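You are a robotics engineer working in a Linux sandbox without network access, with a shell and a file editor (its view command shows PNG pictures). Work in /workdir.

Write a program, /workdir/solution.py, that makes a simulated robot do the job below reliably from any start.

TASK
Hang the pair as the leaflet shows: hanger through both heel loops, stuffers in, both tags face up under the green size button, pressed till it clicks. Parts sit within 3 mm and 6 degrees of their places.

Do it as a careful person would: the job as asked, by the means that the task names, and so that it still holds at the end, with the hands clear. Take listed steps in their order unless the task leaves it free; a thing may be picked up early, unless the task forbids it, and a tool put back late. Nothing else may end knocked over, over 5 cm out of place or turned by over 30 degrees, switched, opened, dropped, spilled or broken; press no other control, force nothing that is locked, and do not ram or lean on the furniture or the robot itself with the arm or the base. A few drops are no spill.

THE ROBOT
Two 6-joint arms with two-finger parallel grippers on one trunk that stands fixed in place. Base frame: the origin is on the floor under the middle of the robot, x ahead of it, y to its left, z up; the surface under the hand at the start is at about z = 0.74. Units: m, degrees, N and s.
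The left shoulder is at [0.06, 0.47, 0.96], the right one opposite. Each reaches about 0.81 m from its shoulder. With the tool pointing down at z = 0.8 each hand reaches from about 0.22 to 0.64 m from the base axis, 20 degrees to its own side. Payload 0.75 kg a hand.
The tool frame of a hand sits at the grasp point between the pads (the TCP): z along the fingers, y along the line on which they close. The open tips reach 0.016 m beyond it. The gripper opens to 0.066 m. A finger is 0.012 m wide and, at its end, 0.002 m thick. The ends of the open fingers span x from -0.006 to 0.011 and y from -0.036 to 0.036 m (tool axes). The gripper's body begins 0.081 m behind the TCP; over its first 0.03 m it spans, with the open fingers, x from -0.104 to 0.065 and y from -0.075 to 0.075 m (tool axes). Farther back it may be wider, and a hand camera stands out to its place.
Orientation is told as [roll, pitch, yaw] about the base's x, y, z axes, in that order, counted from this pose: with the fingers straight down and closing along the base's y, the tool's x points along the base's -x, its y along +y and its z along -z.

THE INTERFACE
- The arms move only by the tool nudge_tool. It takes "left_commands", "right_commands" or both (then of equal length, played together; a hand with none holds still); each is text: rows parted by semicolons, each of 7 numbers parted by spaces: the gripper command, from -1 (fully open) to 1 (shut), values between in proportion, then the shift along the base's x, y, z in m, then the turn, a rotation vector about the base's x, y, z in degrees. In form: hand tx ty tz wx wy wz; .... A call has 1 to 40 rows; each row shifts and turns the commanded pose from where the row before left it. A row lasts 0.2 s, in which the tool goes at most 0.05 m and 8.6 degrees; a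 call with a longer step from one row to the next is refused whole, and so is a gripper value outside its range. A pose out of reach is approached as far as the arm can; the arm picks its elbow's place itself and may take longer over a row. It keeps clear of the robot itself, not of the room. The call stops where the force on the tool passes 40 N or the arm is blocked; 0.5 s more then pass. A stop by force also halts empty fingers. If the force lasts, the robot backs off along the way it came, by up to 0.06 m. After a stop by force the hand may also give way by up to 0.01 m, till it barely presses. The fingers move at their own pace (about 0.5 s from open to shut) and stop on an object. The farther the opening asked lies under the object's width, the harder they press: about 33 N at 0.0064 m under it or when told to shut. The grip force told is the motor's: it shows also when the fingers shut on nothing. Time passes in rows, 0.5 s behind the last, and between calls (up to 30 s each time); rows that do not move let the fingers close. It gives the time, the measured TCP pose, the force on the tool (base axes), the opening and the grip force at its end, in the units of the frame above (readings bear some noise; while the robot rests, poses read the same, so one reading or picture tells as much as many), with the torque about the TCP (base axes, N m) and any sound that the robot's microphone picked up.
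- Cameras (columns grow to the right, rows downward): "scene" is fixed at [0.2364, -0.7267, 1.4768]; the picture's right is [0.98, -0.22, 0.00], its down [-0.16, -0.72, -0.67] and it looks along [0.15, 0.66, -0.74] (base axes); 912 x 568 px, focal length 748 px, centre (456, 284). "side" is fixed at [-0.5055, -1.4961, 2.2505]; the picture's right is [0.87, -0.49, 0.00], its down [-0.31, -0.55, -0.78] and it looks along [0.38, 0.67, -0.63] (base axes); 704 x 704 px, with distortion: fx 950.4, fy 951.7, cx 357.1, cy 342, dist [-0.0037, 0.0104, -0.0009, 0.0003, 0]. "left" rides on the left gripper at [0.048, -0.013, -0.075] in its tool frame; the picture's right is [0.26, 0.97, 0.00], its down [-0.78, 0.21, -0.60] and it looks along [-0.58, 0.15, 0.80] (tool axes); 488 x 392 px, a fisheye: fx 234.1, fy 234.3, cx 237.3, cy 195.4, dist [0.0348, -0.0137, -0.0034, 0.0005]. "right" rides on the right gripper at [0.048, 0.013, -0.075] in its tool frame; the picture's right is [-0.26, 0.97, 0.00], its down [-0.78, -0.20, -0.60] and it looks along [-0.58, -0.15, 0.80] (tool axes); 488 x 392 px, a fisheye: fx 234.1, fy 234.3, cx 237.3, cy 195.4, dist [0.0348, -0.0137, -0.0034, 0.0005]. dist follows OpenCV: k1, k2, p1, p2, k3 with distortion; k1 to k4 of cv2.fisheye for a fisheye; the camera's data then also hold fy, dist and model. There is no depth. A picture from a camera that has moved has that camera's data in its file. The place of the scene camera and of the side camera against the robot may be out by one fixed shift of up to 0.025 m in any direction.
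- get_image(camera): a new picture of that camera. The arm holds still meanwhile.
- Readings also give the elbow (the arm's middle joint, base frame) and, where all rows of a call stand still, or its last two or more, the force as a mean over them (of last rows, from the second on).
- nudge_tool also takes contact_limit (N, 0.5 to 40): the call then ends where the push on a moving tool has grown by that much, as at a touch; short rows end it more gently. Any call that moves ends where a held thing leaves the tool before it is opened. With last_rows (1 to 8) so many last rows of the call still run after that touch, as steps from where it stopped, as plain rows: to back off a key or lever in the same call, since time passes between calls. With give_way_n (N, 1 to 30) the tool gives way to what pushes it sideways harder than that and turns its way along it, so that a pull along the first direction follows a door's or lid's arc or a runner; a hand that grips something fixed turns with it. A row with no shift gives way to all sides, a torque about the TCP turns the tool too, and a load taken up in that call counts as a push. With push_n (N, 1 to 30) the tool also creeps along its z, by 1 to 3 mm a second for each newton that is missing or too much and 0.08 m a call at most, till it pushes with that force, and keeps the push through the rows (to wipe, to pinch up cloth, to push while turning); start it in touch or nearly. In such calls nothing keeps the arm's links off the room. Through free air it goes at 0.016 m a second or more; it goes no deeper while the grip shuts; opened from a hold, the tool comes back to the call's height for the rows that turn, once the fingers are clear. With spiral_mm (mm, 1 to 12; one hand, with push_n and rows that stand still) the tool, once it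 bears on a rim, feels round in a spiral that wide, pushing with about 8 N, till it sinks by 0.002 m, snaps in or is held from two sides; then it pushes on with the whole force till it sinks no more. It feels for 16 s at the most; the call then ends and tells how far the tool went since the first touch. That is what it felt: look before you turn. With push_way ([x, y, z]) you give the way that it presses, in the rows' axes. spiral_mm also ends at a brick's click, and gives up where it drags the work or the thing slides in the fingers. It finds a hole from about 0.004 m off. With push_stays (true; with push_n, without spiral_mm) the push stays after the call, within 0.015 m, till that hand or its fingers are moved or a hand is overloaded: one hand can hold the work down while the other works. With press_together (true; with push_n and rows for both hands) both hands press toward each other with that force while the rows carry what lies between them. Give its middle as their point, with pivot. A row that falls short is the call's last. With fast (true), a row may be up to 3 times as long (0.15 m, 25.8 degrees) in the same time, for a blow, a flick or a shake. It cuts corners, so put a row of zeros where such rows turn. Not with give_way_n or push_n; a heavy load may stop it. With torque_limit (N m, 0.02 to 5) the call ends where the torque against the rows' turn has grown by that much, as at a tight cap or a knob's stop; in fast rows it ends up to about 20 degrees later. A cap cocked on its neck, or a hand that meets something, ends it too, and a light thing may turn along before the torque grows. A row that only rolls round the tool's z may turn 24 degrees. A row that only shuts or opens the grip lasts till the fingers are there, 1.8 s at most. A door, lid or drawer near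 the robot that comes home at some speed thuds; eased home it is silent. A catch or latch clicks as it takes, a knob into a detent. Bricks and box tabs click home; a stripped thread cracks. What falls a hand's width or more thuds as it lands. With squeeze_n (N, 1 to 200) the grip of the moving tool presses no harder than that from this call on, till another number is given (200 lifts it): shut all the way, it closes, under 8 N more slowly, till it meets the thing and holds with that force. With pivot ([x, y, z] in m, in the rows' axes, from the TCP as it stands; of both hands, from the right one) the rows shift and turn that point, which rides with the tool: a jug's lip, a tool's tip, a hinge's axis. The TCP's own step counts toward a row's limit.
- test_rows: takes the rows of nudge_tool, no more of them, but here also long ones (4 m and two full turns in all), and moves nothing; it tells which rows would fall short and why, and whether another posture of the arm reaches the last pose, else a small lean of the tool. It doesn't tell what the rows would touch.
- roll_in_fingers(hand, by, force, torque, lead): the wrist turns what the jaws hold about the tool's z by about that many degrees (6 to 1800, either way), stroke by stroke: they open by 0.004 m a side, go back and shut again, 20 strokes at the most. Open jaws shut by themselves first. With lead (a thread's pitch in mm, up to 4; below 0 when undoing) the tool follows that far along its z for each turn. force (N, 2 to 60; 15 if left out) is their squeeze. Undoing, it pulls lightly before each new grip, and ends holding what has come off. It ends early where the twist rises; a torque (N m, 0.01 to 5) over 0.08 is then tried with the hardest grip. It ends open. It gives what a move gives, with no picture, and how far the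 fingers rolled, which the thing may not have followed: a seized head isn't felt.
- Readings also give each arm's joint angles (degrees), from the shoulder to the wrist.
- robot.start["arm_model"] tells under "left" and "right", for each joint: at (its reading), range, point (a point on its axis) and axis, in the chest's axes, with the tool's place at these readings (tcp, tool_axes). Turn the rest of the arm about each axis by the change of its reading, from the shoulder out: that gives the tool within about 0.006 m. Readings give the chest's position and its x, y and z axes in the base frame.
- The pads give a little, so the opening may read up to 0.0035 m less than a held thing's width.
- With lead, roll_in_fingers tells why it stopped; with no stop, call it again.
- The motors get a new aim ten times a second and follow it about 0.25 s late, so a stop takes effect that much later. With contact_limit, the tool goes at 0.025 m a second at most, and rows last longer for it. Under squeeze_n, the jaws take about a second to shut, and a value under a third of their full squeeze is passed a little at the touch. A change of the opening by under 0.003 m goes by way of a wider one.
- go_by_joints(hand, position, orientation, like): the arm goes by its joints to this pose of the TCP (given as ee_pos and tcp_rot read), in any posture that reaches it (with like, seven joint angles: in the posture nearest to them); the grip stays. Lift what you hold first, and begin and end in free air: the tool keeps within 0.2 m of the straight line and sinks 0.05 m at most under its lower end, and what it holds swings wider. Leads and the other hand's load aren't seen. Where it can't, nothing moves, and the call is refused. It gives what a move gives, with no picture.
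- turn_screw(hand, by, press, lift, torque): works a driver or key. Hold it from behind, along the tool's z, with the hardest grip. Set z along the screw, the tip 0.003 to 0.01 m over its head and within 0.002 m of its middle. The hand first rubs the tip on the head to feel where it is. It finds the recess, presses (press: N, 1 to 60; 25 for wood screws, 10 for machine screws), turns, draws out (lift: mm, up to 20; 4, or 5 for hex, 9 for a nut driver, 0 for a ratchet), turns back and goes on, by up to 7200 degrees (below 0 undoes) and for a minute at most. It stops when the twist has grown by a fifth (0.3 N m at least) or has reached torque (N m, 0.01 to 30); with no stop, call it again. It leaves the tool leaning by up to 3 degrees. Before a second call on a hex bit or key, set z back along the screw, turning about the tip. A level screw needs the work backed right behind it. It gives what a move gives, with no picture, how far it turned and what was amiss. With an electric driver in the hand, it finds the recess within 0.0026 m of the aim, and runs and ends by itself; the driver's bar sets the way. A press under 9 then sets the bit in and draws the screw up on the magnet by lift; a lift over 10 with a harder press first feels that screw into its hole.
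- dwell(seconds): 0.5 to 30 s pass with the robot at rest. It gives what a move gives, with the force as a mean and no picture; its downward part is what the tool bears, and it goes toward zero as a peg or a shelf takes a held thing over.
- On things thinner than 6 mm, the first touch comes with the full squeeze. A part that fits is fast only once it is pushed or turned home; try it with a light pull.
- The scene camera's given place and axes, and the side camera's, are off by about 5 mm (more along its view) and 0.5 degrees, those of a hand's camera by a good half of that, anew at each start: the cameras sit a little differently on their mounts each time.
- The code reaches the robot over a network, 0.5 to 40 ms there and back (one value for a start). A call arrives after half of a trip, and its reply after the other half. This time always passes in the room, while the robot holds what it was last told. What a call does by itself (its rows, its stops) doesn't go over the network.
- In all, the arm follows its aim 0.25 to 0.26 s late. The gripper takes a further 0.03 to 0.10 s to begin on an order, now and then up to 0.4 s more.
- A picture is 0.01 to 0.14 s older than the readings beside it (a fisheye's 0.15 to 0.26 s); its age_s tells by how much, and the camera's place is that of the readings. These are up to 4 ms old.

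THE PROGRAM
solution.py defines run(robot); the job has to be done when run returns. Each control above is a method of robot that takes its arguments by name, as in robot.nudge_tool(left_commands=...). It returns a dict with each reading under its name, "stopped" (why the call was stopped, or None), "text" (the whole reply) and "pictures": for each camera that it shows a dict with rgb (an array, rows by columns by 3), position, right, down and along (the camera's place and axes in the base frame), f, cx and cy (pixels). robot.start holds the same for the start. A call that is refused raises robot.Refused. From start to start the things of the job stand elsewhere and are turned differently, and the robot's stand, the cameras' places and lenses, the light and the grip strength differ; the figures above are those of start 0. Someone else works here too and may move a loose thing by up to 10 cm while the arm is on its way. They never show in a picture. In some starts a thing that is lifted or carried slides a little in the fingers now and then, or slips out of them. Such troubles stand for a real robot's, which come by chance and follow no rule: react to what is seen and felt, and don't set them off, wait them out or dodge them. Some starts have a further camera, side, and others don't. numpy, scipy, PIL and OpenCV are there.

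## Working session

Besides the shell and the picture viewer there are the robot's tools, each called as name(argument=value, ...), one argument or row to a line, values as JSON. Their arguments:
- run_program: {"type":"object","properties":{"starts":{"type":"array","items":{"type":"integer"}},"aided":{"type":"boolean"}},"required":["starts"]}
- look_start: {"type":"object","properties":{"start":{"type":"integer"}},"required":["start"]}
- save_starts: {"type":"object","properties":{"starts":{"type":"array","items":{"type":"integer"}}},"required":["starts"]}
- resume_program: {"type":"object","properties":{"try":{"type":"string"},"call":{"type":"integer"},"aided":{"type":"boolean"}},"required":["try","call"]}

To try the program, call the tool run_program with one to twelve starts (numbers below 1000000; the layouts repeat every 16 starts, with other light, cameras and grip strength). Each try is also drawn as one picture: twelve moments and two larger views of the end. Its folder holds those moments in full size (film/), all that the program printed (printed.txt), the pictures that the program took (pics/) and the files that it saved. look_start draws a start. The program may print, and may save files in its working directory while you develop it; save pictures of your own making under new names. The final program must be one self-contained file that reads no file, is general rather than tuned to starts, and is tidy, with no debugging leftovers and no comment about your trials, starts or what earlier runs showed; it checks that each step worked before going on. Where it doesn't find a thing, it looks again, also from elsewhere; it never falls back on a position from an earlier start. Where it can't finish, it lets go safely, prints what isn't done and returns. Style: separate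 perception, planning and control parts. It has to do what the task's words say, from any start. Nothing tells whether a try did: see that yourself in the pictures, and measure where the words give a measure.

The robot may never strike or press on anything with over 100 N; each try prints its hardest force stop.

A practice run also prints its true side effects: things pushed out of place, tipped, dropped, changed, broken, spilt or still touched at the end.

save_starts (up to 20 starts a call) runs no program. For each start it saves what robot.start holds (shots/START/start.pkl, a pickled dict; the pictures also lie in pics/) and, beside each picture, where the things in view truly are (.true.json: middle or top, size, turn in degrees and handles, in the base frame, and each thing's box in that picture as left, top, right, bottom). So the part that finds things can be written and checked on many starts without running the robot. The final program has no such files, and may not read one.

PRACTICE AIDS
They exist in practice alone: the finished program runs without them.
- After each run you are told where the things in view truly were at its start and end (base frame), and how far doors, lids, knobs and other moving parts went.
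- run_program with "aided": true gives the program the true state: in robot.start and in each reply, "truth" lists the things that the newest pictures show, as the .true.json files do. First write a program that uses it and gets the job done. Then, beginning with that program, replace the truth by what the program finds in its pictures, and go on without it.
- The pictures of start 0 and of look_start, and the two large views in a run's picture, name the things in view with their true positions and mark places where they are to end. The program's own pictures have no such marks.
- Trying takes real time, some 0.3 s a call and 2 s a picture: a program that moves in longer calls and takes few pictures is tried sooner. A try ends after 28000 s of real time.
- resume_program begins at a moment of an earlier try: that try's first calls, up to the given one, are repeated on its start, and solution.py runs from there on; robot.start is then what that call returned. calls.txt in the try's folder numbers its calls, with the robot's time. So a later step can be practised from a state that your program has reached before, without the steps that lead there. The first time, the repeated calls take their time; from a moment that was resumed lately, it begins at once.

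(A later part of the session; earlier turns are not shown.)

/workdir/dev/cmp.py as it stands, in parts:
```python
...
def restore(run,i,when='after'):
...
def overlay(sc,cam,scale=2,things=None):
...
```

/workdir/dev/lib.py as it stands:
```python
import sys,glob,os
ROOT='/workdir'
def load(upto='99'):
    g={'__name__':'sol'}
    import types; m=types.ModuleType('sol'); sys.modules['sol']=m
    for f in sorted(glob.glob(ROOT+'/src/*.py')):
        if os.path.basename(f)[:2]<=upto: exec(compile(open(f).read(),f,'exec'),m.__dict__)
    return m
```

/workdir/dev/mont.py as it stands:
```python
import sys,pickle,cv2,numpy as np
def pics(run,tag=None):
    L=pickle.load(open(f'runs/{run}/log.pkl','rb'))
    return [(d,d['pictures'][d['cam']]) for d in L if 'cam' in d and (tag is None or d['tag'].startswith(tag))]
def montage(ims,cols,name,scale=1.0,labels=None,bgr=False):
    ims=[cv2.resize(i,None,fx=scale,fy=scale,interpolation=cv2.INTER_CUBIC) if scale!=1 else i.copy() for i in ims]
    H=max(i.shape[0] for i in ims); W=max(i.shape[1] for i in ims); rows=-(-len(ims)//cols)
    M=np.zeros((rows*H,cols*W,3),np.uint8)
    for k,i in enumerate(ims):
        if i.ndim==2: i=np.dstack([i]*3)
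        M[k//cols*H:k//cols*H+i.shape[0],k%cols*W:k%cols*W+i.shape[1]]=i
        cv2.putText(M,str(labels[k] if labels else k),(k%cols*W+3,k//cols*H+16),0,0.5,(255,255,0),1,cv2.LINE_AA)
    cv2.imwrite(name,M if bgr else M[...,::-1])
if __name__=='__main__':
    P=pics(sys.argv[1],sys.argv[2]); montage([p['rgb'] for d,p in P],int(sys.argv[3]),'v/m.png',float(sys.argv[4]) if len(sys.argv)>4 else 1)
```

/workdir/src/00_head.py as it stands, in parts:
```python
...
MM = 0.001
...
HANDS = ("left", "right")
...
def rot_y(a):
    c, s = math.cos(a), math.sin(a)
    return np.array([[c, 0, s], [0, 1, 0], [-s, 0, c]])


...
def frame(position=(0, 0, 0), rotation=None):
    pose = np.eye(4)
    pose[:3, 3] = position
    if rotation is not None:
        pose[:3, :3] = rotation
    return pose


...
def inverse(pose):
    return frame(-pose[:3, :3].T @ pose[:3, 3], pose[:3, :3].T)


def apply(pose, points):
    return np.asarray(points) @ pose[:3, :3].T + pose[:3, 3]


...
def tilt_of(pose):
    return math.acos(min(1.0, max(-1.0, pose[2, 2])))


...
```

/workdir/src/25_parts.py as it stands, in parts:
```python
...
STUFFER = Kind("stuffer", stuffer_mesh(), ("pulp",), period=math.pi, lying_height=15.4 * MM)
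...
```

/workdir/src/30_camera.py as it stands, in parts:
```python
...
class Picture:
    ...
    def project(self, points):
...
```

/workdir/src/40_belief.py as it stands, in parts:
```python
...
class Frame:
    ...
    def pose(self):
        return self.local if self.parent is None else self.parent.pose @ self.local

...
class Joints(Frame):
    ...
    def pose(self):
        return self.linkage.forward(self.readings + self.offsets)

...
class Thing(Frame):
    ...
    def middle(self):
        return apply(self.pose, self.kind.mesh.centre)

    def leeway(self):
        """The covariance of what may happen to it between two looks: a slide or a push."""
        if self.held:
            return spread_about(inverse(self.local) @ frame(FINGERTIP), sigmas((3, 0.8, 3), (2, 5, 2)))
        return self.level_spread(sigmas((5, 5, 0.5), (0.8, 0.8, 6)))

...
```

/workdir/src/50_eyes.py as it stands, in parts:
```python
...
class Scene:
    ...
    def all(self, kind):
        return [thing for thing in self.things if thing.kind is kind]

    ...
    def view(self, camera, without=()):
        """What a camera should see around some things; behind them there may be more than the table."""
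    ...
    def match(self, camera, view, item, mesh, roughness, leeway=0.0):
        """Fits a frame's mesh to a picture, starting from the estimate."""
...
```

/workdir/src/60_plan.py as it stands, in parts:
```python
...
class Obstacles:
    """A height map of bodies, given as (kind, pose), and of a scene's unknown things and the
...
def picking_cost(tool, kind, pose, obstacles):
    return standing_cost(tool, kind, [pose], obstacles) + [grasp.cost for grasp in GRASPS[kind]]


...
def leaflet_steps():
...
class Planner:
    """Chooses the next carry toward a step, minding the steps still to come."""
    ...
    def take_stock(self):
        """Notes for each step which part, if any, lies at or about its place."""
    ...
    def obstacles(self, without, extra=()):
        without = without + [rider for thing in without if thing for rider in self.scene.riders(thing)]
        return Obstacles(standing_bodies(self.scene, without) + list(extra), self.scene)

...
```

```bash
cd /workdir && ls -la --time-style=full-iso runs/030_start1000/ | head; grep -n "CARRY\|SETBACK\|TESTDROP\|discover stuffer\|PLACED" runs/029_start30/log.txt | cut -c1-190 | head -50; cat dev/cmp.py dev/mv.py
```

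```text
total 1608
drwxr-xr-x  4 agent agent    4096 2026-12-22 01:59:53.898705962 +0000 .
drwxr-xr-x 71 agent agent    4096 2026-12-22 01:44:29.086650989 +0000 ..
-rw-r--r--  1 agent agent    6639 1970-01-01 00:00:00.000000000 +0000 calls.txt
drwxr-xr-x  2 agent agent    4096 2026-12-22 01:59:53.838705959 +0000 film
-rw-r--r--  1 agent agent 1474940 1970-01-01 00:00:00.000000000 +0000 film.png
drwxr-xr-x  2 agent agent   12288 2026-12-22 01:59:32.173403926 +0000 pics
-rw-r--r--  1 agent agent      18 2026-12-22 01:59:32.430704686 +0000 printed.txt
-rw-r--r--  1 agent agent  129439 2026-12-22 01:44:29.092969809 +0000 solution.py
5:   0.0   discover stuffer ['scene', 'side', 'left', 'right'] True [ 354. -333.  740.] 40 tilt 0
6:   0.0   discover stuffer ['scene', 'side', 'left', 'right'] True [541. -28. 740.] 118 tilt 0
15:  21.8 CARRY hanger right final tip [-28.   0.   9.] lean 35c roll 0 cost 4.7 from [377. 133. 762.] -5 to [ 429. -142.  810.] 0 call 9
34:  44.4    TEXT TESTDROP row 2 of 20 at [0.3532, 0.1209, 0.8541] []
36:  45.2   BRINGFAIL the right arm was stopped: TESTDROP row 2 of 20 at [0.3532, 0.1209, 0.8541]
38:  46.3 SETBACK hanger : the hanger has slipped
48:  58.5 CARRY hanger right final tip [-28.   0.   9.] lean 35b roll 0 cost 5.9 from [381. 133. 760.] -5 to [ 432. -143.  810.] 0 call 33
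81: 106.4 PLACED hanger 0.7 mm 0.2 0.4 deg [0.52 0.12 0.36]
83: 106.4 CARRY stuffer right aside tip [ 0.  0. 52.] lean 30c roll 0 cost 5.1 from [546. -30. 740.] 117 to [ 410. -250.  740.] 158 call 60
100: 139.0    TEXT TESTDROP row 16 of 28 at [0.3985, -0.2572, 0.9249] []
102: 139.8   BRINGFAIL the right arm was stopped: TESTDROP row 16 of 28 at [0.3985, -0.2572, 0.9249]
104: 142.3 SETBACK left shoe : the stuffer has slipped
111: 148.2   discover stuffer ['right', 'scene', 'side'] True [ 359. -261.  755.] 107 tilt 90
114: 152.8 CARRY green button right aside tip [0. 0. 6.] lean 5b roll 0 cost 5.5 from [ 482. -113.  740.] -1 to [ 460. -285.  740.] 15 call 86
130: 182.1    TEXT TESTDROP row 15 of 24 at [0.4601, -0.2931, 0.8436] ['heard: thud']
132: 182.9   BRINGFAIL the right arm was stopped: TESTDROP row 15 of 24 at [0.4601, -0.2931, 0.8436]
134: 184.2 SETBACK left shoe : the green button has slipped
144: 192.9 CARRY left shoe right final tip [64.  0. 48.] lean 25b roll 0 cost 1.9 from [ 482. -541.  740.] 15 to [ 454. -100.  740.] 0 call 110
192: 264.8 PLACED left shoe 0.5 mm 0.1 0.4 deg [-0.01  0.47 -0.43]
194: 264.8 CARRY green button right aside tip [0. 0. 7.] lean 20c roll 0 cost 1.9 from [ 603. -252.  740.] 1 to [ 460. -285.  740.] -30 call 147
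223: 300.4 PLACED green button 1.4 mm 0.0 0.5 deg [-0.64  1.19  0.2 ]
225: 300.4 CARRY right shoe right final tip [64.  0. 48.] lean 10b roll 0 cost 0.8 from [ 583. -401.  740.] 179 to [ 456. -186.  740.] 1 call 169
265: 348.4 PLACED right shoe 0.4 mm 0.5 0.6 deg [ 0.72 -0.63 -0.59]
267: 348.4 CARRY stuffer right final tip [ 0.  0. 52.] lean 20b roll 0 cost 1.6 from [ 365. -335.  740.] 43 to [ 502. -101.  763.] -179 call 197
301: 389.7 PLACED stuffer 1.4 mm 0.1 1.9 deg [-0.21 -0.31  0.32]
307: 403.8 SETBACK stuffer : no hand can bring the stuffer
314: 414.9 SETBACK stuffer : no hand can bring the stuffer
321: 425.2 SETBACK stuffer : no hand can bring the stuffer
328: 436.4 SETBACK stuffer : no hand can bring the stuffer
335: 447.2 SETBACK stuffer : no hand can bring the stuffer
342: 458.2 SETBACK stuffer : no hand can bring the stuffer
349: 468.2 SETBACK stuffer : no hand can bring the stuffer
356: 478.2 SETBACK stuffer : no hand can bring the stuffer
363: 488.6 SETBACK stuffer : no hand can bring the stuffer
370: 499.3 SETBACK stuffer : no hand can bring the stuffer
377: 510.4 SETBACK stuffer : no hand can bring the stuffer
384: 521.1 SETBACK stuffer : no hand can bring the stuffer
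from tl import *
def restore(run,i,when='after'):
    d=pickle.load(open(f'/workdir/runs/{run}/st/{i:03d}.pkl','rb')); st=d[when]
    n=int(run.split('start')[1].split('_')[0])
    base=shot(n%16); base=dict(base); P=dict(base['pictures'])
    if 'side' in st['cams'] and 'side' not in P: P['side']=P['scene']
    base['pictures']={c:P[c] for c in ['left','right']+[c for c in st['cams'] if c not in HANDS]}
    sc=Scene(base); K={k.name:k for k in [v for v in S.__dict__.values() if isinstance(v,Kind)]+OTHER_BUTTONS}
    fr=sc.belief.frames
    for f,x in zip(fr,st['frames']):
        for k,v in x.items():
            if k=='parent': f.parent=None if v is None else fr[v]
            elif k=='kind':
                if v: f.kind=K[v]
            else: setattr(f,k,v)
    sc.belief.covariance=st['cov'].copy()
    a=sc.table.bare; un=lambda b: np.unpackbits(b)[:a.size].reshape(a.shape)
    sc.table.bare=un(st['bare']).astype(bool)
    sc.table.strange=[(e,un(c)) for e,c in st['strange']] if isinstance(st['strange'],list) else [(np.array([0,0,2.]),un(st['strange']))]
    sc.table.plain=(cv2.dilate(np.uint8(sc.table.support()), np.ones((11, 11))) > 0) & (sc.table.heights() == TABLE_Z)
    data=dict(d['data']); data['rgb']=cv2.imdecode(data['rgb'],1); pic=Picture(data); sc.pictures[d['camera']]=pic
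    return sc,d,pic
def overlay(sc,cam,scale=2,things=None):
    pic=sc.pictures[cam]; im=cv2.resize(pic.rgb,None,fx=scale,fy=scale,interpolation=cv2.INTER_CUBIC)
    for t in things or sc.things:
        if not t.found: continue
        v=sc.view(cam,[t]); P=inverse(sc.cameras[cam].pose)@t.pose
        try: o=v.outline(t.kind.mesh,P)
        except Exception as e: continue
        if not len(o): continue
        o.scan(4); r,wt=o.matches(P,1.3)
        for p,w in zip((o.pixels+.5)*scale-.5,wt): cv2.circle(im,(int(p[0]*16),int(p[1]*16)),16,(255,255,0) if w>0.3 else (255,0,0),-1,cv2.LINE_AA,4)
    return im
if __name__=='__main__':
    run=sys.argv[1]
    if sys.argv[2]=='v':
        ims=[]
        for i in sys.argv[3:]:
            raw=i.endswith('r'); sc,d,pic=restore(run,int(i.rstrip('r')))
            s=2 if d['camera'] in HANDS else 1.07 if d['camera']=='scene' else 1.1
            im=cv2.resize(pic.rgb,None,fx=s,fy=s,interpolation=cv2.INTER_CUBIC) if raw else overlay(sc,d['camera'],s)
            c=np.zeros((784,976,3),np.uint8); c[:im.shape[0],:im.shape[1]]=im[:784,:976]; cv2.putText(c,i,(5,25),0,.9,(255,255,255),2); ims.append(c)
        if len(ims)>1 and len(ims)%2: ims.append(0*ims[0])
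        im=ims[0] if len(ims)==1 else np.vstack([np.hstack(ims[k:k+2]) for k in range(0,len(ims),2)])
        cv2.imwrite('/workdir/v/o.png',im[...,::-1]); sys.exit()
    for i in sys.argv[2:]:
        sc,d,pic=restore(run,int(i)); T=d['truth']
        if isinstance(T,dict): T=T['things']
        print('pic',i,d['camera'],'jig',np.round(sc.one(JIG).pose[:3,3]/MM,1),'%.1f'%(yaw_of(sc.one(JIG).pose)/DEG))
        for t in sc.things:
            c=[x for x in T or [] if x['name']==NAME.get(t.name)]
            if not c: continue
            m=apply(t.pose,[CEN.get(NAME[t.name],0)*MM,0,0]); x=min(c,key=lambda x:np.linalg.norm(np.array(x['centre'][:2])-m[:2]))
            if np.linalg.norm(np.array(x['centre'][:2])-m[:2])<.12: print('  %-12s est'%t.name,np.round(m/MM,1),'%.1f'%(yaw_of(t.pose)/DEG),'true',np.round(np.array(x['centre'][:2])/MM),x['foot_top_z'][0],x['yaw']+90)
# mv.py RUN:PIC[o] ... raw (or overlay) pictures in a sheet
from cmp import *
ims=[]; W,H=610,490
for a in sys.argv[1:]:
    run,i=a.split(':'); sc,d,pic=restore(run,int(i.rstrip('o'))); s=min(W/pic.width,H/pic.height)
    im=overlay(sc,d['camera'],s) if i.endswith('o') else cv2.resize(pic.rgb,None,fx=s,fy=s,interpolation=cv2.INTER_CUBIC)
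    c=np.zeros((H,W,3),np.uint8); c[:im.shape[0],:im.shape[1]]=im[:H,:W]; cv2.putText(c,a[-12:],(5,20),0,.6,(255,255,255),2); ims.append(c)
n=min(3,len(ims)) if len(ims)!=4 else 2
while len(ims)%n: ims.append(0*ims[0])
cv2.imwrite('/workdir/v/o.png',np.vstack([np.hstack(ims[k:k+n]) for k in range(0,len(ims),n)])[...,::-1])
```

```bash
cd /workdir && sed -n 104,113p runs/029_start30/log.txt | cut -c1-200; sed -n 301,314p runs/029_start30/log.txt | cut -c1-200
```

```text
 142.3 SETBACK left shoe : the stuffer has slipped
 142.3 UNLOAD stuffer
 143.3   shut 12 gap 0.0 0.0
 147.3     mv r n6 50.0mm err [-0.4 -0.3 -0.2] [ 0.2 -0.   0.2] dq [ 0.   -4.3  -5.36 -4.99  8.28  7.06] qe [-0.18 -0.05  0.18  0.47  0.01 -0.69] trim [-0.18  0.07 -0.15  0.24] el 113 F [2.2, 0.7, -0.
 148.2   pic 28 call 82 right 0.1s jig:0.72/249/1 res:0.69/76/0 han:0.78/214/1 bar:0.63/113/0 kra:0.59/102/0
 148.2   pic 29 call 83 scene 0.2s res:0.59/135/0 lef:0.54/260/0 rig:0.56/260/1 jig:0.73/260/0 han:0.72/152/0 stu:0.49/74/0 bar:0.62/130/0 kra:0.57/129/0 gre:0.50/27/0
 148.2   pic 30 call 84 side 0.3s res:0.52/92/0 lef:0.55/260/0 rig:0.56/260/0 jig:0.71/218/0 han:0.64/121/0 stu:0.37/51/0 bar:0.66/94/0 kra:0.51/97/0 gre:0.34/21/0
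 148.2   discover stuffer ['right', 'scene', 'side'] True [ 359. -261.  755.] 107 tilt 90
 152.8     mv r n5 40.0mm err [-0.1 -0.6 -0.4] [-0.1 -0.1 -0.1] dq [ 0.   -2.32 -5.34 -2.71  6.78  4.48] qe [-0.02 -0.08  0.16 -0.1  -0.13  0.01] trim [-0.14  0.02 -0.14  0.23] el 108 F [2.0, -1.2, -1
 152.8   pic 31 call 86 scene 0.3s res:0.60/174/0 lef:0.53/260/0 rig:0.56/260/1 jig:0.72/260/0 han:0.71/191/0 stu:0.47/74/0 stu:0.55/81/0 bar:0.62/130/0 kra:0.57/129/0 gre:0.48/27/0
 389.7 PLACED stuffer 1.4 mm 0.1 1.9 deg [-0.21 -0.31  0.32]
 389.7   pic 88 call 223 scene 0.4s res:0.64/135/0 rig:0.53/260/1 lef:0.44/227/1 jig:0.71/260/0 han:0.72/177/1 stu:0.60/81/0 stu:0.54/17/0 bar:0.62/131/0 kra:0.56/129/0 gre:0.72/39/0 yel:-0.30/3/0!
 401.0     mv r n30 245.4mm err [0.7 0.1 0.4] [ 0.2 -0.  -0.2] dq [-9.   -9.    9.    9.    8.67  9.  ] qe [-0.13  0.03 -0.11  0.15 -0.02  0.01] trim [-0.13  0.05 -0.06  0.27] el 111 F [0.3, 0.3, -2.4
 401.0   pic 89 call 226 right 0.2s res:0.67/28/0 jig:0.70/146/0 han:0.36/22/0 rig:0.53/260/1 lef:0.41/63/1 stu:0.65/82/0 bar:0.65/31/1
 403.8     mv r n6 128.4mm err [-0.6 -0.5 -0. ] [-0.   0.1  0.2] dq [-0.34  9.   -9.   -0.37  9.    0.32] qe [-0.01 -0.1   0.16  0.01  0.02 -0.17] trim [-0.12  0.01 -0.02  0.26] el 78 F [-6.2, -3.4, -
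 403.8   pic 90 call 228 right 0.3s rig:0.48/260/1 han:0.67/260/1 jig:0.60/260/7 res:0.47/144/4 lef:0.44/156/1 stu:0.52/58/1 bar:0.67/144/1 kra:0.64/125/0
 403.8 SETBACK stuffer : no hand can bring the stuffer
 406.4     mv r n5 40.0mm err [-0.2  0.3  0.2] [ 0.1 -0.1  0.2] dq [ 0.   -1.35 -5.58  0.    6.93 -0.03] qe [ 0.03 -0.15  0.19  0.04 -0.25 -0.19] trim [-0.05 -0.05 -0.    0.24] el 72 F [-3.9, -1.6, -4
 406.4   pic 91 call 230 scene 0.4s res:0.64/169/0 rig:0.54/260/0 lef:0.48/224/1 jig:0.72/260/0 han:0.71/175/0 stu:0.60/81/0 stu:0.58/26/0 bar:0.62/131/0 kra:0.57/129/0 gre:0.73/40/0 yel:0.57/23/0 red
 412.1     mv r n6 134.7mm err [0.5 0.5 0.7] [ 0.1 -0.1 -0. ] dq [ 0.56 -9.    9.    0.07 -9.    0.28] qe [ 0.01  0.01 -0.15  0.03  0.04  0.01] trim [-0.06 -0.04 -0.    0.28] el 111 F [0.0, 0.7, -1.9]
 412.1   pic 92 call 232 right 0.2s res:0.62/28/0 jig:0.70/144/0 han:0.39/24/0 rig:0.54/260/1 lef:0.42/67/1 stu:0.66/82/0 bar:0.68/27/0
 414.9     mv r n6 128.4mm err [-1.2  0.1 -0.3] [-0.1  0.1 -0. ] dq [-0.58  9.   -9.   -0.13  9.    0.04] qe [ 0.1  -0.1   0.21 -0.01 -0.    0.11] trim [-0.04 -0.1   0.04  0.27] el 78 F [-8.9, -5.4, -
 414.9   pic 93 call 234 right 0.2s rig:0.46/260/1 han:0.66/260/1 jig:0.61/260/7 res:0.51/141/4 lef:0.46/149/1 stu:0.53/59/1 bar:0.66/144/0 kra:0.65/124/0
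 414.9 SETBACK stuffer : no hand can bring the stuffer
```

```bash
cd /workdir/dev && cat tl.py | head -40; python - <<'E'
from cmp import *
ims=[]
for i,cam in ((89,0),(31,0)):
    sc,d,pic=restore('029_start30',i)
    t=[t for t in sc.all(STUFFER) if tilt_of(t.pose)>1][0]
    px=pic.project(apply(inverse(sc.cameras[d['camera']].pose),t.middle[None]))[0].astype(int)
    r=70 if d['camera'] in HANDS else 45; s=700/(2*r)
    for im in (cv2.resize(pic.rgb,None,fx=s,fy=s,interpolation=cv2.INTER_CUBIC),overlay(sc,d['camera'],s,[t])):
        x,y=(px*s).astype(int); ims.append(im[y-350:y+350,x-350:x+350])
cv2.imwrite('/workdir/v/o.png',np.vstack([np.hstack(ims[:2]),np.hstack(ims[2:])])[...,::-1])
E
```

```text
import sys,time,pickle,json,glob; sys.path.insert(0,'/workdir/dev')
import lib
S=lib.load('98'); globals().update({k:v for k,v in S.__dict__.items() if not k.startswith('__')})
from mont import pics,montage
np.set_printoptions(suppress=True,linewidth=200,precision=2)
def shot(n): return pickle.load(open(f'/workdir/shots/{n}/start.pkl','rb'))
def truth(n):
    T={}
    for f in glob.glob(f'/workdir/shots/{n}/pics/*.true.json'):
        for t in json.load(open(f))['things']: T[t['name'],tuple(t['centre'])]=t
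    return list(T.values())
CEN={'light blue trainer':82.3,'studded hanger':-25.7,'kraft tag':-19.9,'barcode tag':-19.9}
NAME={'left shoe':'light blue trainer','right shoe':'light blue trainer','hanger':'studded hanger','kraft tag':'kraft tag','barcode tag':'barcode tag','stuffer':'pulp stuffer','rest':'tag rest','green button':'green size button','yellow button':'yellow size button','red button':'red size button'}
def tpose(t): return flat(*t['centre'][:2],t['foot_top_z'][0],(t['yaw']+90)*DEG)@flat(-CEN.get(t['name'],0)*MM,0)
def draw(scene,cam,pic,things=None,scale=1.5,crop=None):
    im=cv2.resize(pic.rgb,None,fx=scale,fy=scale,interpolation=cv2.INTER_CUBIC)
    for t in things or scene.things:
        if not t.found: continue
        v=scene.view(cam,pic,[t]); P=inverse(scene.cameras[cam].pose)@t.pose
        try: o=v.outline(t.kind.mesh,P)
        except Exception as e: print('draw',t.name,e); continue
        if not len(o): continue
        o.scan(4); r,wt=o.matches(P,1.3)
        for p,w in zip((o.pixels+.5)*scale-.5,wt): cv2.circle(im,(int(p[0]*16),int(p[1]*16)),16,(255,255,0) if w>0.3 else (255,0,0),-1,cv2.LINE_AA,4)
    return im
def loadscene(n):
    sc=pickle.load(open(f'/tmp/scene{n}.pkl','rb')) if isinstance(n,int) else n
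    K={k.name:k for k in [v for v in S.__dict__.values() if isinstance(v,Kind)]+OTHER_BUTTONS}
    for t in sc.things: t.kind=K[t.kind.name]
    return sc
```

View /workdir/v/o.png

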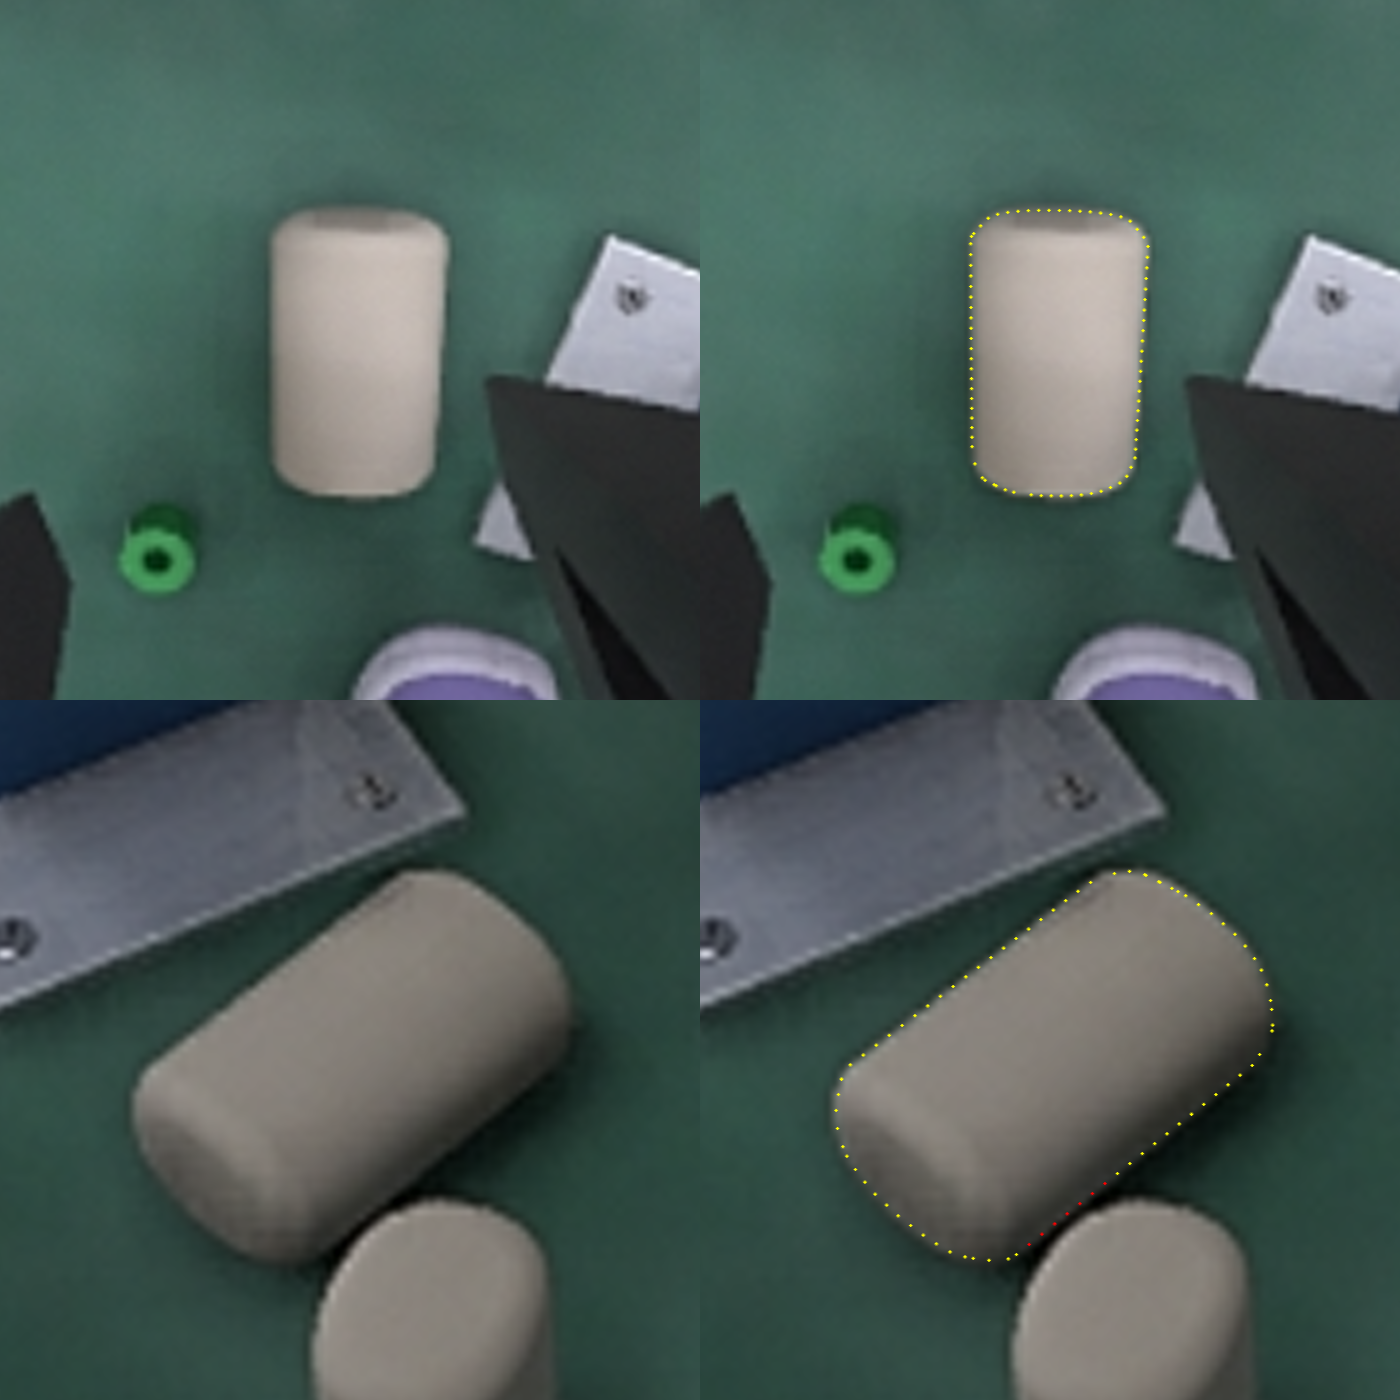

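```bash
cd /workdir/dev && python - <<'E'
from cmp import *
for i in (28,29,30,31,89,92,95,98):
    sc,d,pic=restore('029_start30',i); cam=d['camera']
    t=[t for t in sc.all(STUFFER) if tilt_of(t.pose)>1]
    if not t: continue
    t=t[0]; out=[]
    for k in range(2):
        f=sc.match(cam,sc.view(cam,[t]),t,STUFFER.mesh,0.15*MM,0.1*t.leeway()).fit; out.append('%.3f/%d'%(f.score,f.count))
        t.local=t.local@frame((0,0,64*MM),rot_y(math.pi))
    print(i,cam,out,np.round(t.pose[:3,2],2))
sc,d,pic=restore('029_start30',90)
steps=leaflet_steps(); pl=Planner(sc,steps); pl.take_stock()
t=[t for t in sc.all(STUFFER) if tilt_of(t.pose)>1][0]
ob=pl.obstacles([t])
print(t.pose)
for tool in sc.tools.values():
    c=picking_cost(tool,STUFFER,t.pose,ob); c0=picking_cost(tool,STUFFER,t.pose,Obstacles([]))
    print(tool.hand,np.sort(c)[:5],np.sort(c0)[:5])
E
```

```text
31 scene ['0.618/81', '0.631/78'] [0.95 0.3  0.  ]
89 right ['0.727/82', '0.739/82'] [0.95 0.3  0.  ]
92 right ['0.733/82', '0.746/82'] [0.95 0.3  0.  ]
95 right ['0.696/82', '0.707/82'] [0.95 0.3  0.  ]
98 right ['0.729/82', '0.746/82'] [0.95 0.3  0.  ]
[[-0.3  -0.    0.95  0.36]
 [ 0.95 -0.    0.3  -0.26]
 [-0.    1.    0.    0.76]
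 [ 0.    0.    0.    1.  ]]
left [inf inf inf inf inf] [inf inf inf inf inf]
right [inf inf inf inf inf] [5.91 6.29 7.55 7.69 7.75]
```

```bash
cd /workdir && cat src/70_control.py; sed -n 1,200p src/10_arm.py | grep -n "JOINT_LOW\|JOINT_HIGH\|FINGERTIP\|TOOL_DOWN"
```

```text
# ======================================================================================
# Control: the arms
# ======================================================================================

class Setback(Exception):
    """A move did not turn out as planned; the job looks again and tries anew."""


class Surprise(Setback):
    """Things do not lie as the plan took them to."""


class Slip(Setback):
    """A held part is no longer where it should be in the fingers."""


@dataclass
class Focus:
    """What counts in a move: a spot in the tool frame, and turns as they show this far from it."""
    spot: np.ndarray
    size: float = 36 * MM

    def weights(self, pose):
        """Turns a twist of the tool at this pose into the errors that count; height counts less."""
        return np.r_[1, 1, 0.55, [self.size] * 3][:, None] * lever(pose[:3, :3] @ self.spot)


ON_FINGERTIPS = Focus(FINGERTIP)


class Arm:
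    """Moves one arm.  Its joints sag and stick: each follows only while its command leads it by
    more than a dead band, whose edges are modelled and then trimmed by the readings.  At rest
    the command lies in the middle of the band, where the joint does not creep."""

    GIVE = np.array([0.35, 0.165, 0.12, 0.6, 0.6, 0.6]) * DEG
    STICKING = np.array([0.13, 0.55, 0.36, 0.08, 0.12, 0.08]) * DEG
    STICKING_BY_LOAD = np.array([0, 0.07, 0, 0, 0, 0]) * DEG
    LEARNING = np.array([0.15, 0.45, 0.3, 0.15, 0.15, 0.15])
    SCATTER = np.array([0.03, 0.1, 0.15, 0.03, 0.03, 0.03]) * DEG
    WIGGLE = np.array([0, 0.7, 0, 0, 0, 0]) * DEG
    OUT_OF_STEP = 0.6 * DEG

    def __init__(self, robot, scene, hand):
        self.robot, self.scene, self.hand, self.tool = robot, scene, hand, scene.tools[hand]
        self.command, self.trim = self.readings.copy(), np.zeros((2, 6))
        self.posture = list(robot.start[hand + "_joint angles"])
        self.grip, self.held_gap = -1.0, 0.0

    @property
    def readings(self):
        return self.tool.joints.readings

    def _command_for(self, readings, way):
        """At the edge of the band for joints that move this way, in its middle for those that rest."""
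        torques = self.tool.linkage.weight_torques(readings)
        sticking = self.STICKING + self.STICKING_BY_LOAD * np.abs(torques)
        low, high = self.trim + (-sticking, sticking)
        return readings - self.GIVE * torques + (high + low) / 2 + way * (high - low) / 2

    def _call(self, control, **arguments):
        """Makes a call and takes in its readings.  Returns what went wrong, or None."""
        try:
            reply = control(**arguments)
        except self.robot.Refused as refusal:
            return str(refusal)
        self.scene.listen(reply["text"])
        self.posture = list(reply[self.hand + "_joint angles"])
        for hand, tool in self.scene.tools.items():
            tool.read(read_pose(reply, hand))
            tool.gap = reply[hand + "_finger_gap"]
        return reply["stopped"]

    def hold_still(self):
        """Commands the present pose outright, as the robot changes its command at stops and limits."""
        command = self._command_for(self.readings, 0)
        pose = self.tool.linkage.forward(command)
        angles = Rotation.from_matrix(pose[:3, :3] @ TOOL_DOWN).as_euler("xyz", degrees=True)
        if not self._call(self.robot.go_by_joints, hand=self.hand, position=pose[:3, 3].tolist(),
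                          orientation=angles.tolist(), like=self.posture):
            self.command = command

    def _send(self, commands, **options):
        """Sends joint commands as rows of tool motion."""
        rows, pose = [], self.tool.linkage.forward(self.command)
        for command in commands:
            twist = twist_between(pose, self.tool.linkage.forward(command))
            pose = twisted(pose, twist)
            parts = max(1, math.ceil(max(np.linalg.norm(twist[:3]) / 0.048, np.linalg.norm(twist[3:]) / (8.4 * DEG))))
            numbers = np.r_[self.grip, twist[:3] / parts, twist[3:] / parts / DEG]
            rows += [" ".join("%.6f" % number for number in numbers)] * parts
        self.command = commands[-1]
        for first in range(0, len(rows), 40):
            text = "; ".join(rows[first:first + 40])
            trouble = self._call(self.robot.nudge_tool, **{self.hand + "_commands": text}, **options)
            if trouble:
                self.command = self.readings
                self.hold_still()
                raise Setback("the %s arm was stopped: %s" % (self.hand, trouble))

    def follow(self, path, learn=True):
        """Leads the joints along a path of readings.  Learning is for moves in free air."""
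        aim, way, commands = self.readings, np.zeros(6), []
        for target in path:
            step = target - aim
            moves = np.abs(step) > np.where(step * way > 0, 0, 0.02 * DEG)
            way = np.where(moves, np.sign(step), way)
            if not commands and len(path) > 1:
                commands.append(self._command_for(aim, 0.8 * way))
            aim = np.where(moves, target, aim)
            commands.append(self._command_for(aim, way))
        # The robot passes over very small steps; a wiggle within the shoulder's band makes it take them.
        pause = [commands[-1]] * (len(path) == 1) + [commands[-1] - self.WIGGLE * (way[1] == 0)]
        self._send(commands + pause + [self._command_for(aim, 0)])
        if learn:
            error = aim - self.readings
            share = np.where([way < 0, way > 0], 1, np.where(self.STICKING > 0.3 * DEG, 0.3 * np.abs(way), 1))
            self.trim += self.LEARNING * share * np.clip(error, -self.OUT_OF_STEP, self.OUT_OF_STEP)
            self.trim = np.clip(self.trim, -1.2 * DEG, 1.2 * DEG)
            if np.abs(error).max() > self.OUT_OF_STEP or len(path) > 12:
                self.hold_still()

    def _fine_step(self, target, focus):
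        """The joint step that best reaches the target.  The shoulder and the elbow move
        inexactly, so they stay put where the others can do without them."""
        jacobian = focus.weights(self.tool.pose) @ self.tool.linkage.jacobian(self.readings)
        error = jacobian @ (target - self.readings)
        doubt = (self.SCATTER * np.linalg.norm(jacobian, axis=0)) ** 2
        options = []
        for shoulder, elbow in itertools.product((0, 1), repeat=2):
            free = np.array([1, shoulder, elbow, 1, 1, 1])
            step = np.linalg.lstsq(jacobian * free, error, rcond=1e-9)[0] * free
            options.append((np.sum((error - jacobian @ step) ** 2) + doubt @ free, step))
        return min(options, key=lambda option: option[0])[1]

    def distance_to(self, pose, focus=ON_FINGERTIPS):
        return np.linalg.norm(focus.weights(self.tool.pose) @ twist_between(self.tool.pose, pose))

    def reach(self, pose, tolerance, focus=ON_FINGERTIPS, tries=6, learn=True):
        """Goes straight to a pose and works off what the soft joints leave.  Returns False if
        something holds the hand back."""
        if joint_room(self.tool.readings_for(pose)) < -9 * DEG:
            raise Setback("a pose is out of the %s arm's reach" % self.hand)
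        distance, stalls = self.distance_to(pose, focus), 0
        for _ in range(tries):
            if distance < tolerance or stalls == 2:
                break
            if distance > 5 * MM:
                self.follow(straight_path(self.tool, self.tool.pose, pose, 8 * MM), learn)
            else:
                self.follow([self.readings + self._fine_step(self.tool.readings_for(pose), focus)], learn)
            before, distance = distance, self.distance_to(pose, focus)
            stalls = stalls + 1 if distance > max(3 * MM, 0.5 * before) else 0
        return stalls < 2

    def travel(self, pose):
        """Goes to a pose over whatever is in between."""
        path = free_path(self.scene, self.tool, pose)
        if path is None:
            raise Setback("the %s hand has no free path" % self.hand)
        self.follow(path)

    def rise(self, height):
        """Goes up, drawing in where the arm is at its limit."""
        readings = self.tool.readings_for(raised(self.tool.pose, height))
        top = self.tool.pose_at(np.clip(readings, JOINT_LOW - 8 * DEG, JOINT_HIGH + 6 * DEG))
        self.follow(straight_path(self.tool, self.tool.pose, top, 12 * MM))

    def push_down(self, force):
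        """Bears down on the fingertips with about that force, without pushing sideways."""
        wrench = np.r_[-force * UP, np.cross(self.tool.pose[:3, :3] @ FINGERTIP, -force * UP)]
        bend = self.GIVE * (self.tool.linkage.jacobian(self.readings).T @ wrench)
        goal = self._command_for(self.readings, np.clip(bend / (0.3 * DEG), -1, 1)) + bend
        self._send([(self.command + goal) / 2, goal])

    def open_to(self, gap):
        self.grip = 1 - 2 * gap / FULL_GAP
        self._send([self.command])

    def shut(self, force):
        self.grip = 1.0
        self._send([self.command] * 2, squeeze_n=force)

    def has_lost_its_load(self):
        return self.tool.gap < self.held_gap - max(2.5 * MM, 0.2 * self.held_gap)


11:FINGERTIP = np.array([3.6, 0.0, 15.0]) * MM
12:TOOL_DOWN = np.diag([-1.0, 1.0, -1.0])
15:JOINT_LOW = np.array([-135, -100, 30, -110, 12, -171]) * DEG
16:JOINT_HIGH = np.array([135, 68.5, 170, 110, 122, 171]) * DEG
73:    return np.minimum(joints - JOINT_LOW, JOINT_HIGH - joints).min(axis=-1)
78:    return frame(reply[hand + "_ee_pos"], turn @ TOOL_DOWN)
```

```bash
cd /workdir && for r in $(ls -d runs/0{1,2}*_start*); do if grep -q "slipped\|left the\|leaves\|REFIND" $r/log.txt 2>/dev/null && ! grep -q TESTDROP $r/log.txt; then echo "== $r"; grep "CARRY\|slipped\|TEXT.*\(left the\|held\|slip\)\|REFIND" $r/log.txt | awk '/CARRY/{n++; printf "%s:%s ", n, $3; next} {print "\n   !", substr($0,1,150)}' | head -8; echo; fi; done 2>&1 | cut -c1-200 | head -90
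```

```text
== runs/017_start3
1:hanger 2:right 3:left 
   !  139.6   REFIND True

   !  142.3    TEXT stopped in row 5 (right hand): the held thing left the tool; the commanded pose is now the measured one ['stopped in row 5 (right hand)

   !  143.2 SETBACK left shoe : the left shoe has slipped
4:left 5:right 6:stuffer 7:stuffer 8:stuffer 
   !  409.4    TEXT stopped in row 11 (right hand): the held thing left the tool; the commanded pose is now the measured one ['stopped in row 11 (right han

== runs/018_start14
1:hanger 2:hanger 
   !  101.2   REFIND True
3:kraft 4:barcode 5:barcode 6:green 
   !  410.6   REFIND True

   !  458.7   REFIND True
7:hanger 8:hanger 9:hanger 10:hanger 11:hanger 12:hanger 13:hanger 
== runs/019_start1
1:hanger 2:left 3:right 4:stuffer 5:stuffer 6:kraft 7:barcode 8:barcode 9:green 
   !  452.5   REFIND False

   !  452.5 SETBACK green button : the green button has slipped
10:green 
   !  469.7   REFIND True

== runs/020_start15
1:green 2:hanger 3:left 4:left 5:green 6:right 7:right 8:hanger 9:hanger 
   !  640.2   REFIND True

   !  676.0    TEXT stopped in row 8 (right hand): the held thing left the tool; the commanded pose is now the measured one []
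10:hanger 
   !  710.5   REFIND False

   !  710.5   BRINGFAIL the hanger has slipped

== runs/020_start2
1:hanger 2:left 3:left 4:right 5:stuffer 
   !  300.0   REFIND True

   !  314.5   REFIND False

   !  314.5   BRINGFAIL the stuffer has slipped

   !  314.5 SETBACK stuffer : the stuffer has slipped

== runs/020_start5
1:hanger 2:right 3:left 4:left 5:right 
   !  297.4    TEXT stopped in row 6 (right hand): the held thing left the tool; the commanded pose is now the measured one []

   !  300.0 SETBACK right shoe : the right shoe has slipped
6:right 7:stuffer 8:stuffer 
   !  436.7   REFIND True

   !  444.3   REFIND False

== runs/021_start15
1:green 
   !   78.5   REFIND False

   !   87.0   REFIND False
2:hanger 3:left 4:left 
   !  236.7   REFIND False

   !  251.5   REFIND False

== runs/022_start11
1:hanger 2:right 3:green 4:left 5:stuffer 6:right 7:right 8:stuffer 
   !  403.4   REFIND True
9:stuffer 10:stuffer 11:kraft 12:barcode 13:green 
== runs/028_start23
1:hanger 2:left 3:left 
   !  177.2   BRINGFAIL the left shoe has slipped

   !  177.2 SETBACK left shoe : the left shoe has slipped

   !  180.1    TEXT stopped in row 5 (right hand): the held thing left the tool; the commanded pose is now the measured one []
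4:left 5:left 6:right 7:stuffer 8:stuffer 9:stuffer 10:kraft 11:barcode 12:green 
== runs/028_start25
1:hanger 2:right 3:left 4:right 
   !  210.6   BRINGFAIL the right shoe has slipped

   !  210.6 SETBACK right shoe : the right shoe has slipped
5:right 6:stuffer 7:stuffer 8:stuffer 9:kraft 10:barcode 11:green 
== runs/028_start27
1:hanger 2:right 3:green 4:left 5:left 
   !  216.4    TEXT stopped in row 9 (right hand): the held thing left the tool; the commanded pose is now the measured one []

   !  218.0 SETBACK left shoe : the left shoe has slipped
6:left 7:stuffer 8:right 9:stuffer 10:stuffer 11:kraft 12:barcode 13:green 
```

```bash
cd /workdir && cat src/00_head.py && grep -n "def \|^class " src/20_mesh.py && sed -n '/^PALETTE/,/^MATERIAL/p;/^def loft/,/^def pierced/p' src/20_mesh.py; cat dev/ed.py
```

```text
"""Hang a pair of trainers on a studded hanger, as the leaflet shows.

The file has four parts: models (arm, parts), perception (edge fitting into one Gaussian
estimate of arms, cameras and things), planning (grasps, relays, paths) and control (moves,
visual servoing, the steps of the job).  Lengths are in metres and angles in radians, except
in the shapes of the parts (millimetres) and where a name or comment says degrees.
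"""
import os

os.environ.setdefault("OMP_NUM_THREADS", "1")
os.environ.setdefault("OPENBLAS_NUM_THREADS", "1")

import collections
import itertools
import math
import re
from dataclasses import dataclass, field, replace

import cv2
import numpy as np
from scipy.spatial.transform import Rotation

MM = 0.001
DEG = math.pi / 180
TABLE_Z = 0.74
HANDS = ("left", "right")
UP = np.array([0.0, 0.0, 1.0])


# ======================================================================================
# Geometry
# ======================================================================================

def rot(vector):
    """Rotation matrix of a rotation vector."""
    return cv2.Rodrigues(np.asarray(vector, float))[0]


def rotvec(matrix):
    return Rotation.from_matrix(matrix).as_rotvec()


def rot_x(a):
    c, s = math.cos(a), math.sin(a)
    return np.array([[1, 0, 0], [0, c, -s], [0, s, c]])


def rot_y(a):
    c, s = math.cos(a), math.sin(a)
    return np.array([[c, 0, s], [0, 1, 0], [-s, 0, c]])


def rot_z(a):
    c, s = math.cos(a), math.sin(a)
    return np.array([[c, -s, 0], [s, c, 0], [0, 0, 1]])


def frame(position=(0, 0, 0), rotation=None):
    pose = np.eye(4)
    pose[:3, 3] = position
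    if rotation is not None:
        pose[:3, :3] = rotation
    return pose


def flat(x, y, z=0.0, yaw=0.0):
    """A level pose."""
    return frame((x, y, z), rot_z(yaw))


def inverse(pose):
    return frame(-pose[:3, :3].T @ pose[:3, 3], pose[:3, :3].T)


def apply(pose, points):
    return np.asarray(points) @ pose[:3, :3].T + pose[:3, 3]


def shifted(pose, shift):
    return frame(pose[:3, 3] + shift, pose[:3, :3])


def raised(pose, height):
    return shifted(pose, UP * height)


def twisted(pose, twist):
    """The pose shifted by twist[:3] and turned about its own origin by twist[3:]."""
    return frame(pose[:3, 3] + twist[:3], rot(twist[3:]) @ pose[:3, :3])


def settled(pose, stance):
    """The pose tipped by the least turn, and set as high, to lie as the stance does."""
    up = pose[:3, :3] @ stance[2, :3]
    axis = np.cross(up, UP)
    tip = rot(unit(axis) * math.atan2(np.linalg.norm(axis), up[2]))
    return frame((*pose[:2, 3], stance[2, 3]), tip @ pose[:3, :3])


def twist_between(start, end):
    return np.r_[end[:3, 3] - start[:3, 3], rotvec(end[:3, :3] @ start[:3, :3].T)]


def yaw_of(pose):
    return math.atan2(pose[1, 0], pose[0, 0])


def tilt_of(pose):
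    return math.acos(min(1.0, max(-1.0, pose[2, 2])))


def wrap(angle, period=2 * math.pi):
    return (angle + period / 2) % period - period / 2


def unit(vectors):
    return vectors / (np.linalg.norm(vectors, axis=-1, keepdims=True) + 1e-12)


def skew(v):
    return np.array([[0, -v[2], v[1]], [v[2], 0, -v[0]], [-v[1], v[0], 0]])


def lever(offset):
    """Maps a twist about one point to the same motion told about a point `offset` away."""
    matrix = np.eye(6)
    matrix[:3, 3:] = -skew(offset)
    return matrix


def orthonormal(matrix):
    u, _, vt = np.linalg.svd(matrix)
    return u @ vt


17:class Mesh:
20:    def __init__(self, lofts):
38:    def placed(self, pose):
42:    def surface(self, spacing):
58:def loft(rings, material, capped=True):
84:def level(outline, z):
89:def prism(outline, bottom, top, material):
93:def pierced(outline, hole, bottom, top, material):
99:def box(x0, x1, y0, y1, bottom, top, material):
103:def oval(x, y, half_x, half_y=None, power=2.0, size=16):
111:def turned(x, y, profile, material, size=16):
116:def tube(path, radius, material, across=UP, size=8):
126:def mirrored(half):
PALETTE = {
    "table": (74, 107, 92), "white": (221, 215, 207), "metal": (169, 166, 172),
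    "blue": (35, 60, 90), "black": (47, 46, 47), "wood": (144, 110, 77),
    "kraft": (207, 168, 114), "print": (105, 83, 70), "cloth": (155, 177, 199),
    "purple": (136, 120, 176), "lining": (52, 45, 81), "sole": (147, 144, 151),
    "pulp": (135, 127, 114), "green": (32, 87, 44), "lit green": (79, 154, 94),
    "yellow": (198, 170, 52), "red": (181, 59, 59), "steel": (144, 140, 144), "unknown": (0, 0, 0),
}
MATERIAL = {name: index for index, name in enumerate(PALETTE)}
def loft(rings, material, capped=True):
    """Closed surface through rings of points.  The material is one name, or one entry for
    each of first cap, bands and last cap: a name, or a list of names round the ring.  Without
    caps the last ring joins the first."""
    rings = np.asarray(rings, float)
    count, size = rings.shape[:2]
    vertices = rings.reshape(-1, 3)
    here, ahead = np.arange(size), (np.arange(size) + 1) % size
    strips = []
    for k in range(count - 1 if capped else count):
        low, high = k * size, (k + 1) % count * size
        strips.append(np.r_[np.c_[low + here, low + ahead, high + ahead],
                            np.c_[low + here, high + ahead, high + here]])
    if capped:
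        vertices = np.vstack([vertices, rings[0].mean(0), rings[-1].mean(0)])
        hub, last = np.full(size, count * size), (count - 1) * size
        strips = [np.c_[hub, ahead, here]] + strips + [np.c_[hub + 1, last + here, last + ahead]]
    names = [material] * len(strips) if isinstance(material, str) else material
    materials = [np.resize([MATERIAL[m] for m in np.atleast_1d(name)], len(strip))
                 for name, strip in zip(names, strips)]
    faces = np.vstack(strips)
    if np.linalg.det(vertices[faces]).sum() < 0:
        faces = faces[:, ::-1]
    return vertices, faces, np.concatenate(materials)


def level(outline, z):
    outline = np.asarray(outline, float)
    return np.c_[outline, np.full(len(outline), z)]


def prism(outline, bottom, top, material):
    return loft([level(outline, bottom), level(outline, top)], material)


def pierced(outline, hole, bottom, top, material):
def sub(f,a,b,n=1):
    p='/workdir/'+(f if '/' in f else 'src/'+f); s=open(p).read(); assert s.count(a)>=1,(f,a[:60]); assert n==0 or s.count(a)==1,('many',f,a[:60]); open(p,'w').write(s.replace(a,b))
def between(f,a,b,new):
    p='/workdir/'+(f if '/' in f else 'src/'+f); s=open(p).read(); assert s.count(a)==1,(f,a,s.count(a)); i=s.index(a); j=s.index(b,i+1) if b else len(s); open(p,'w').write(s[:i]+new+s[j:])
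```

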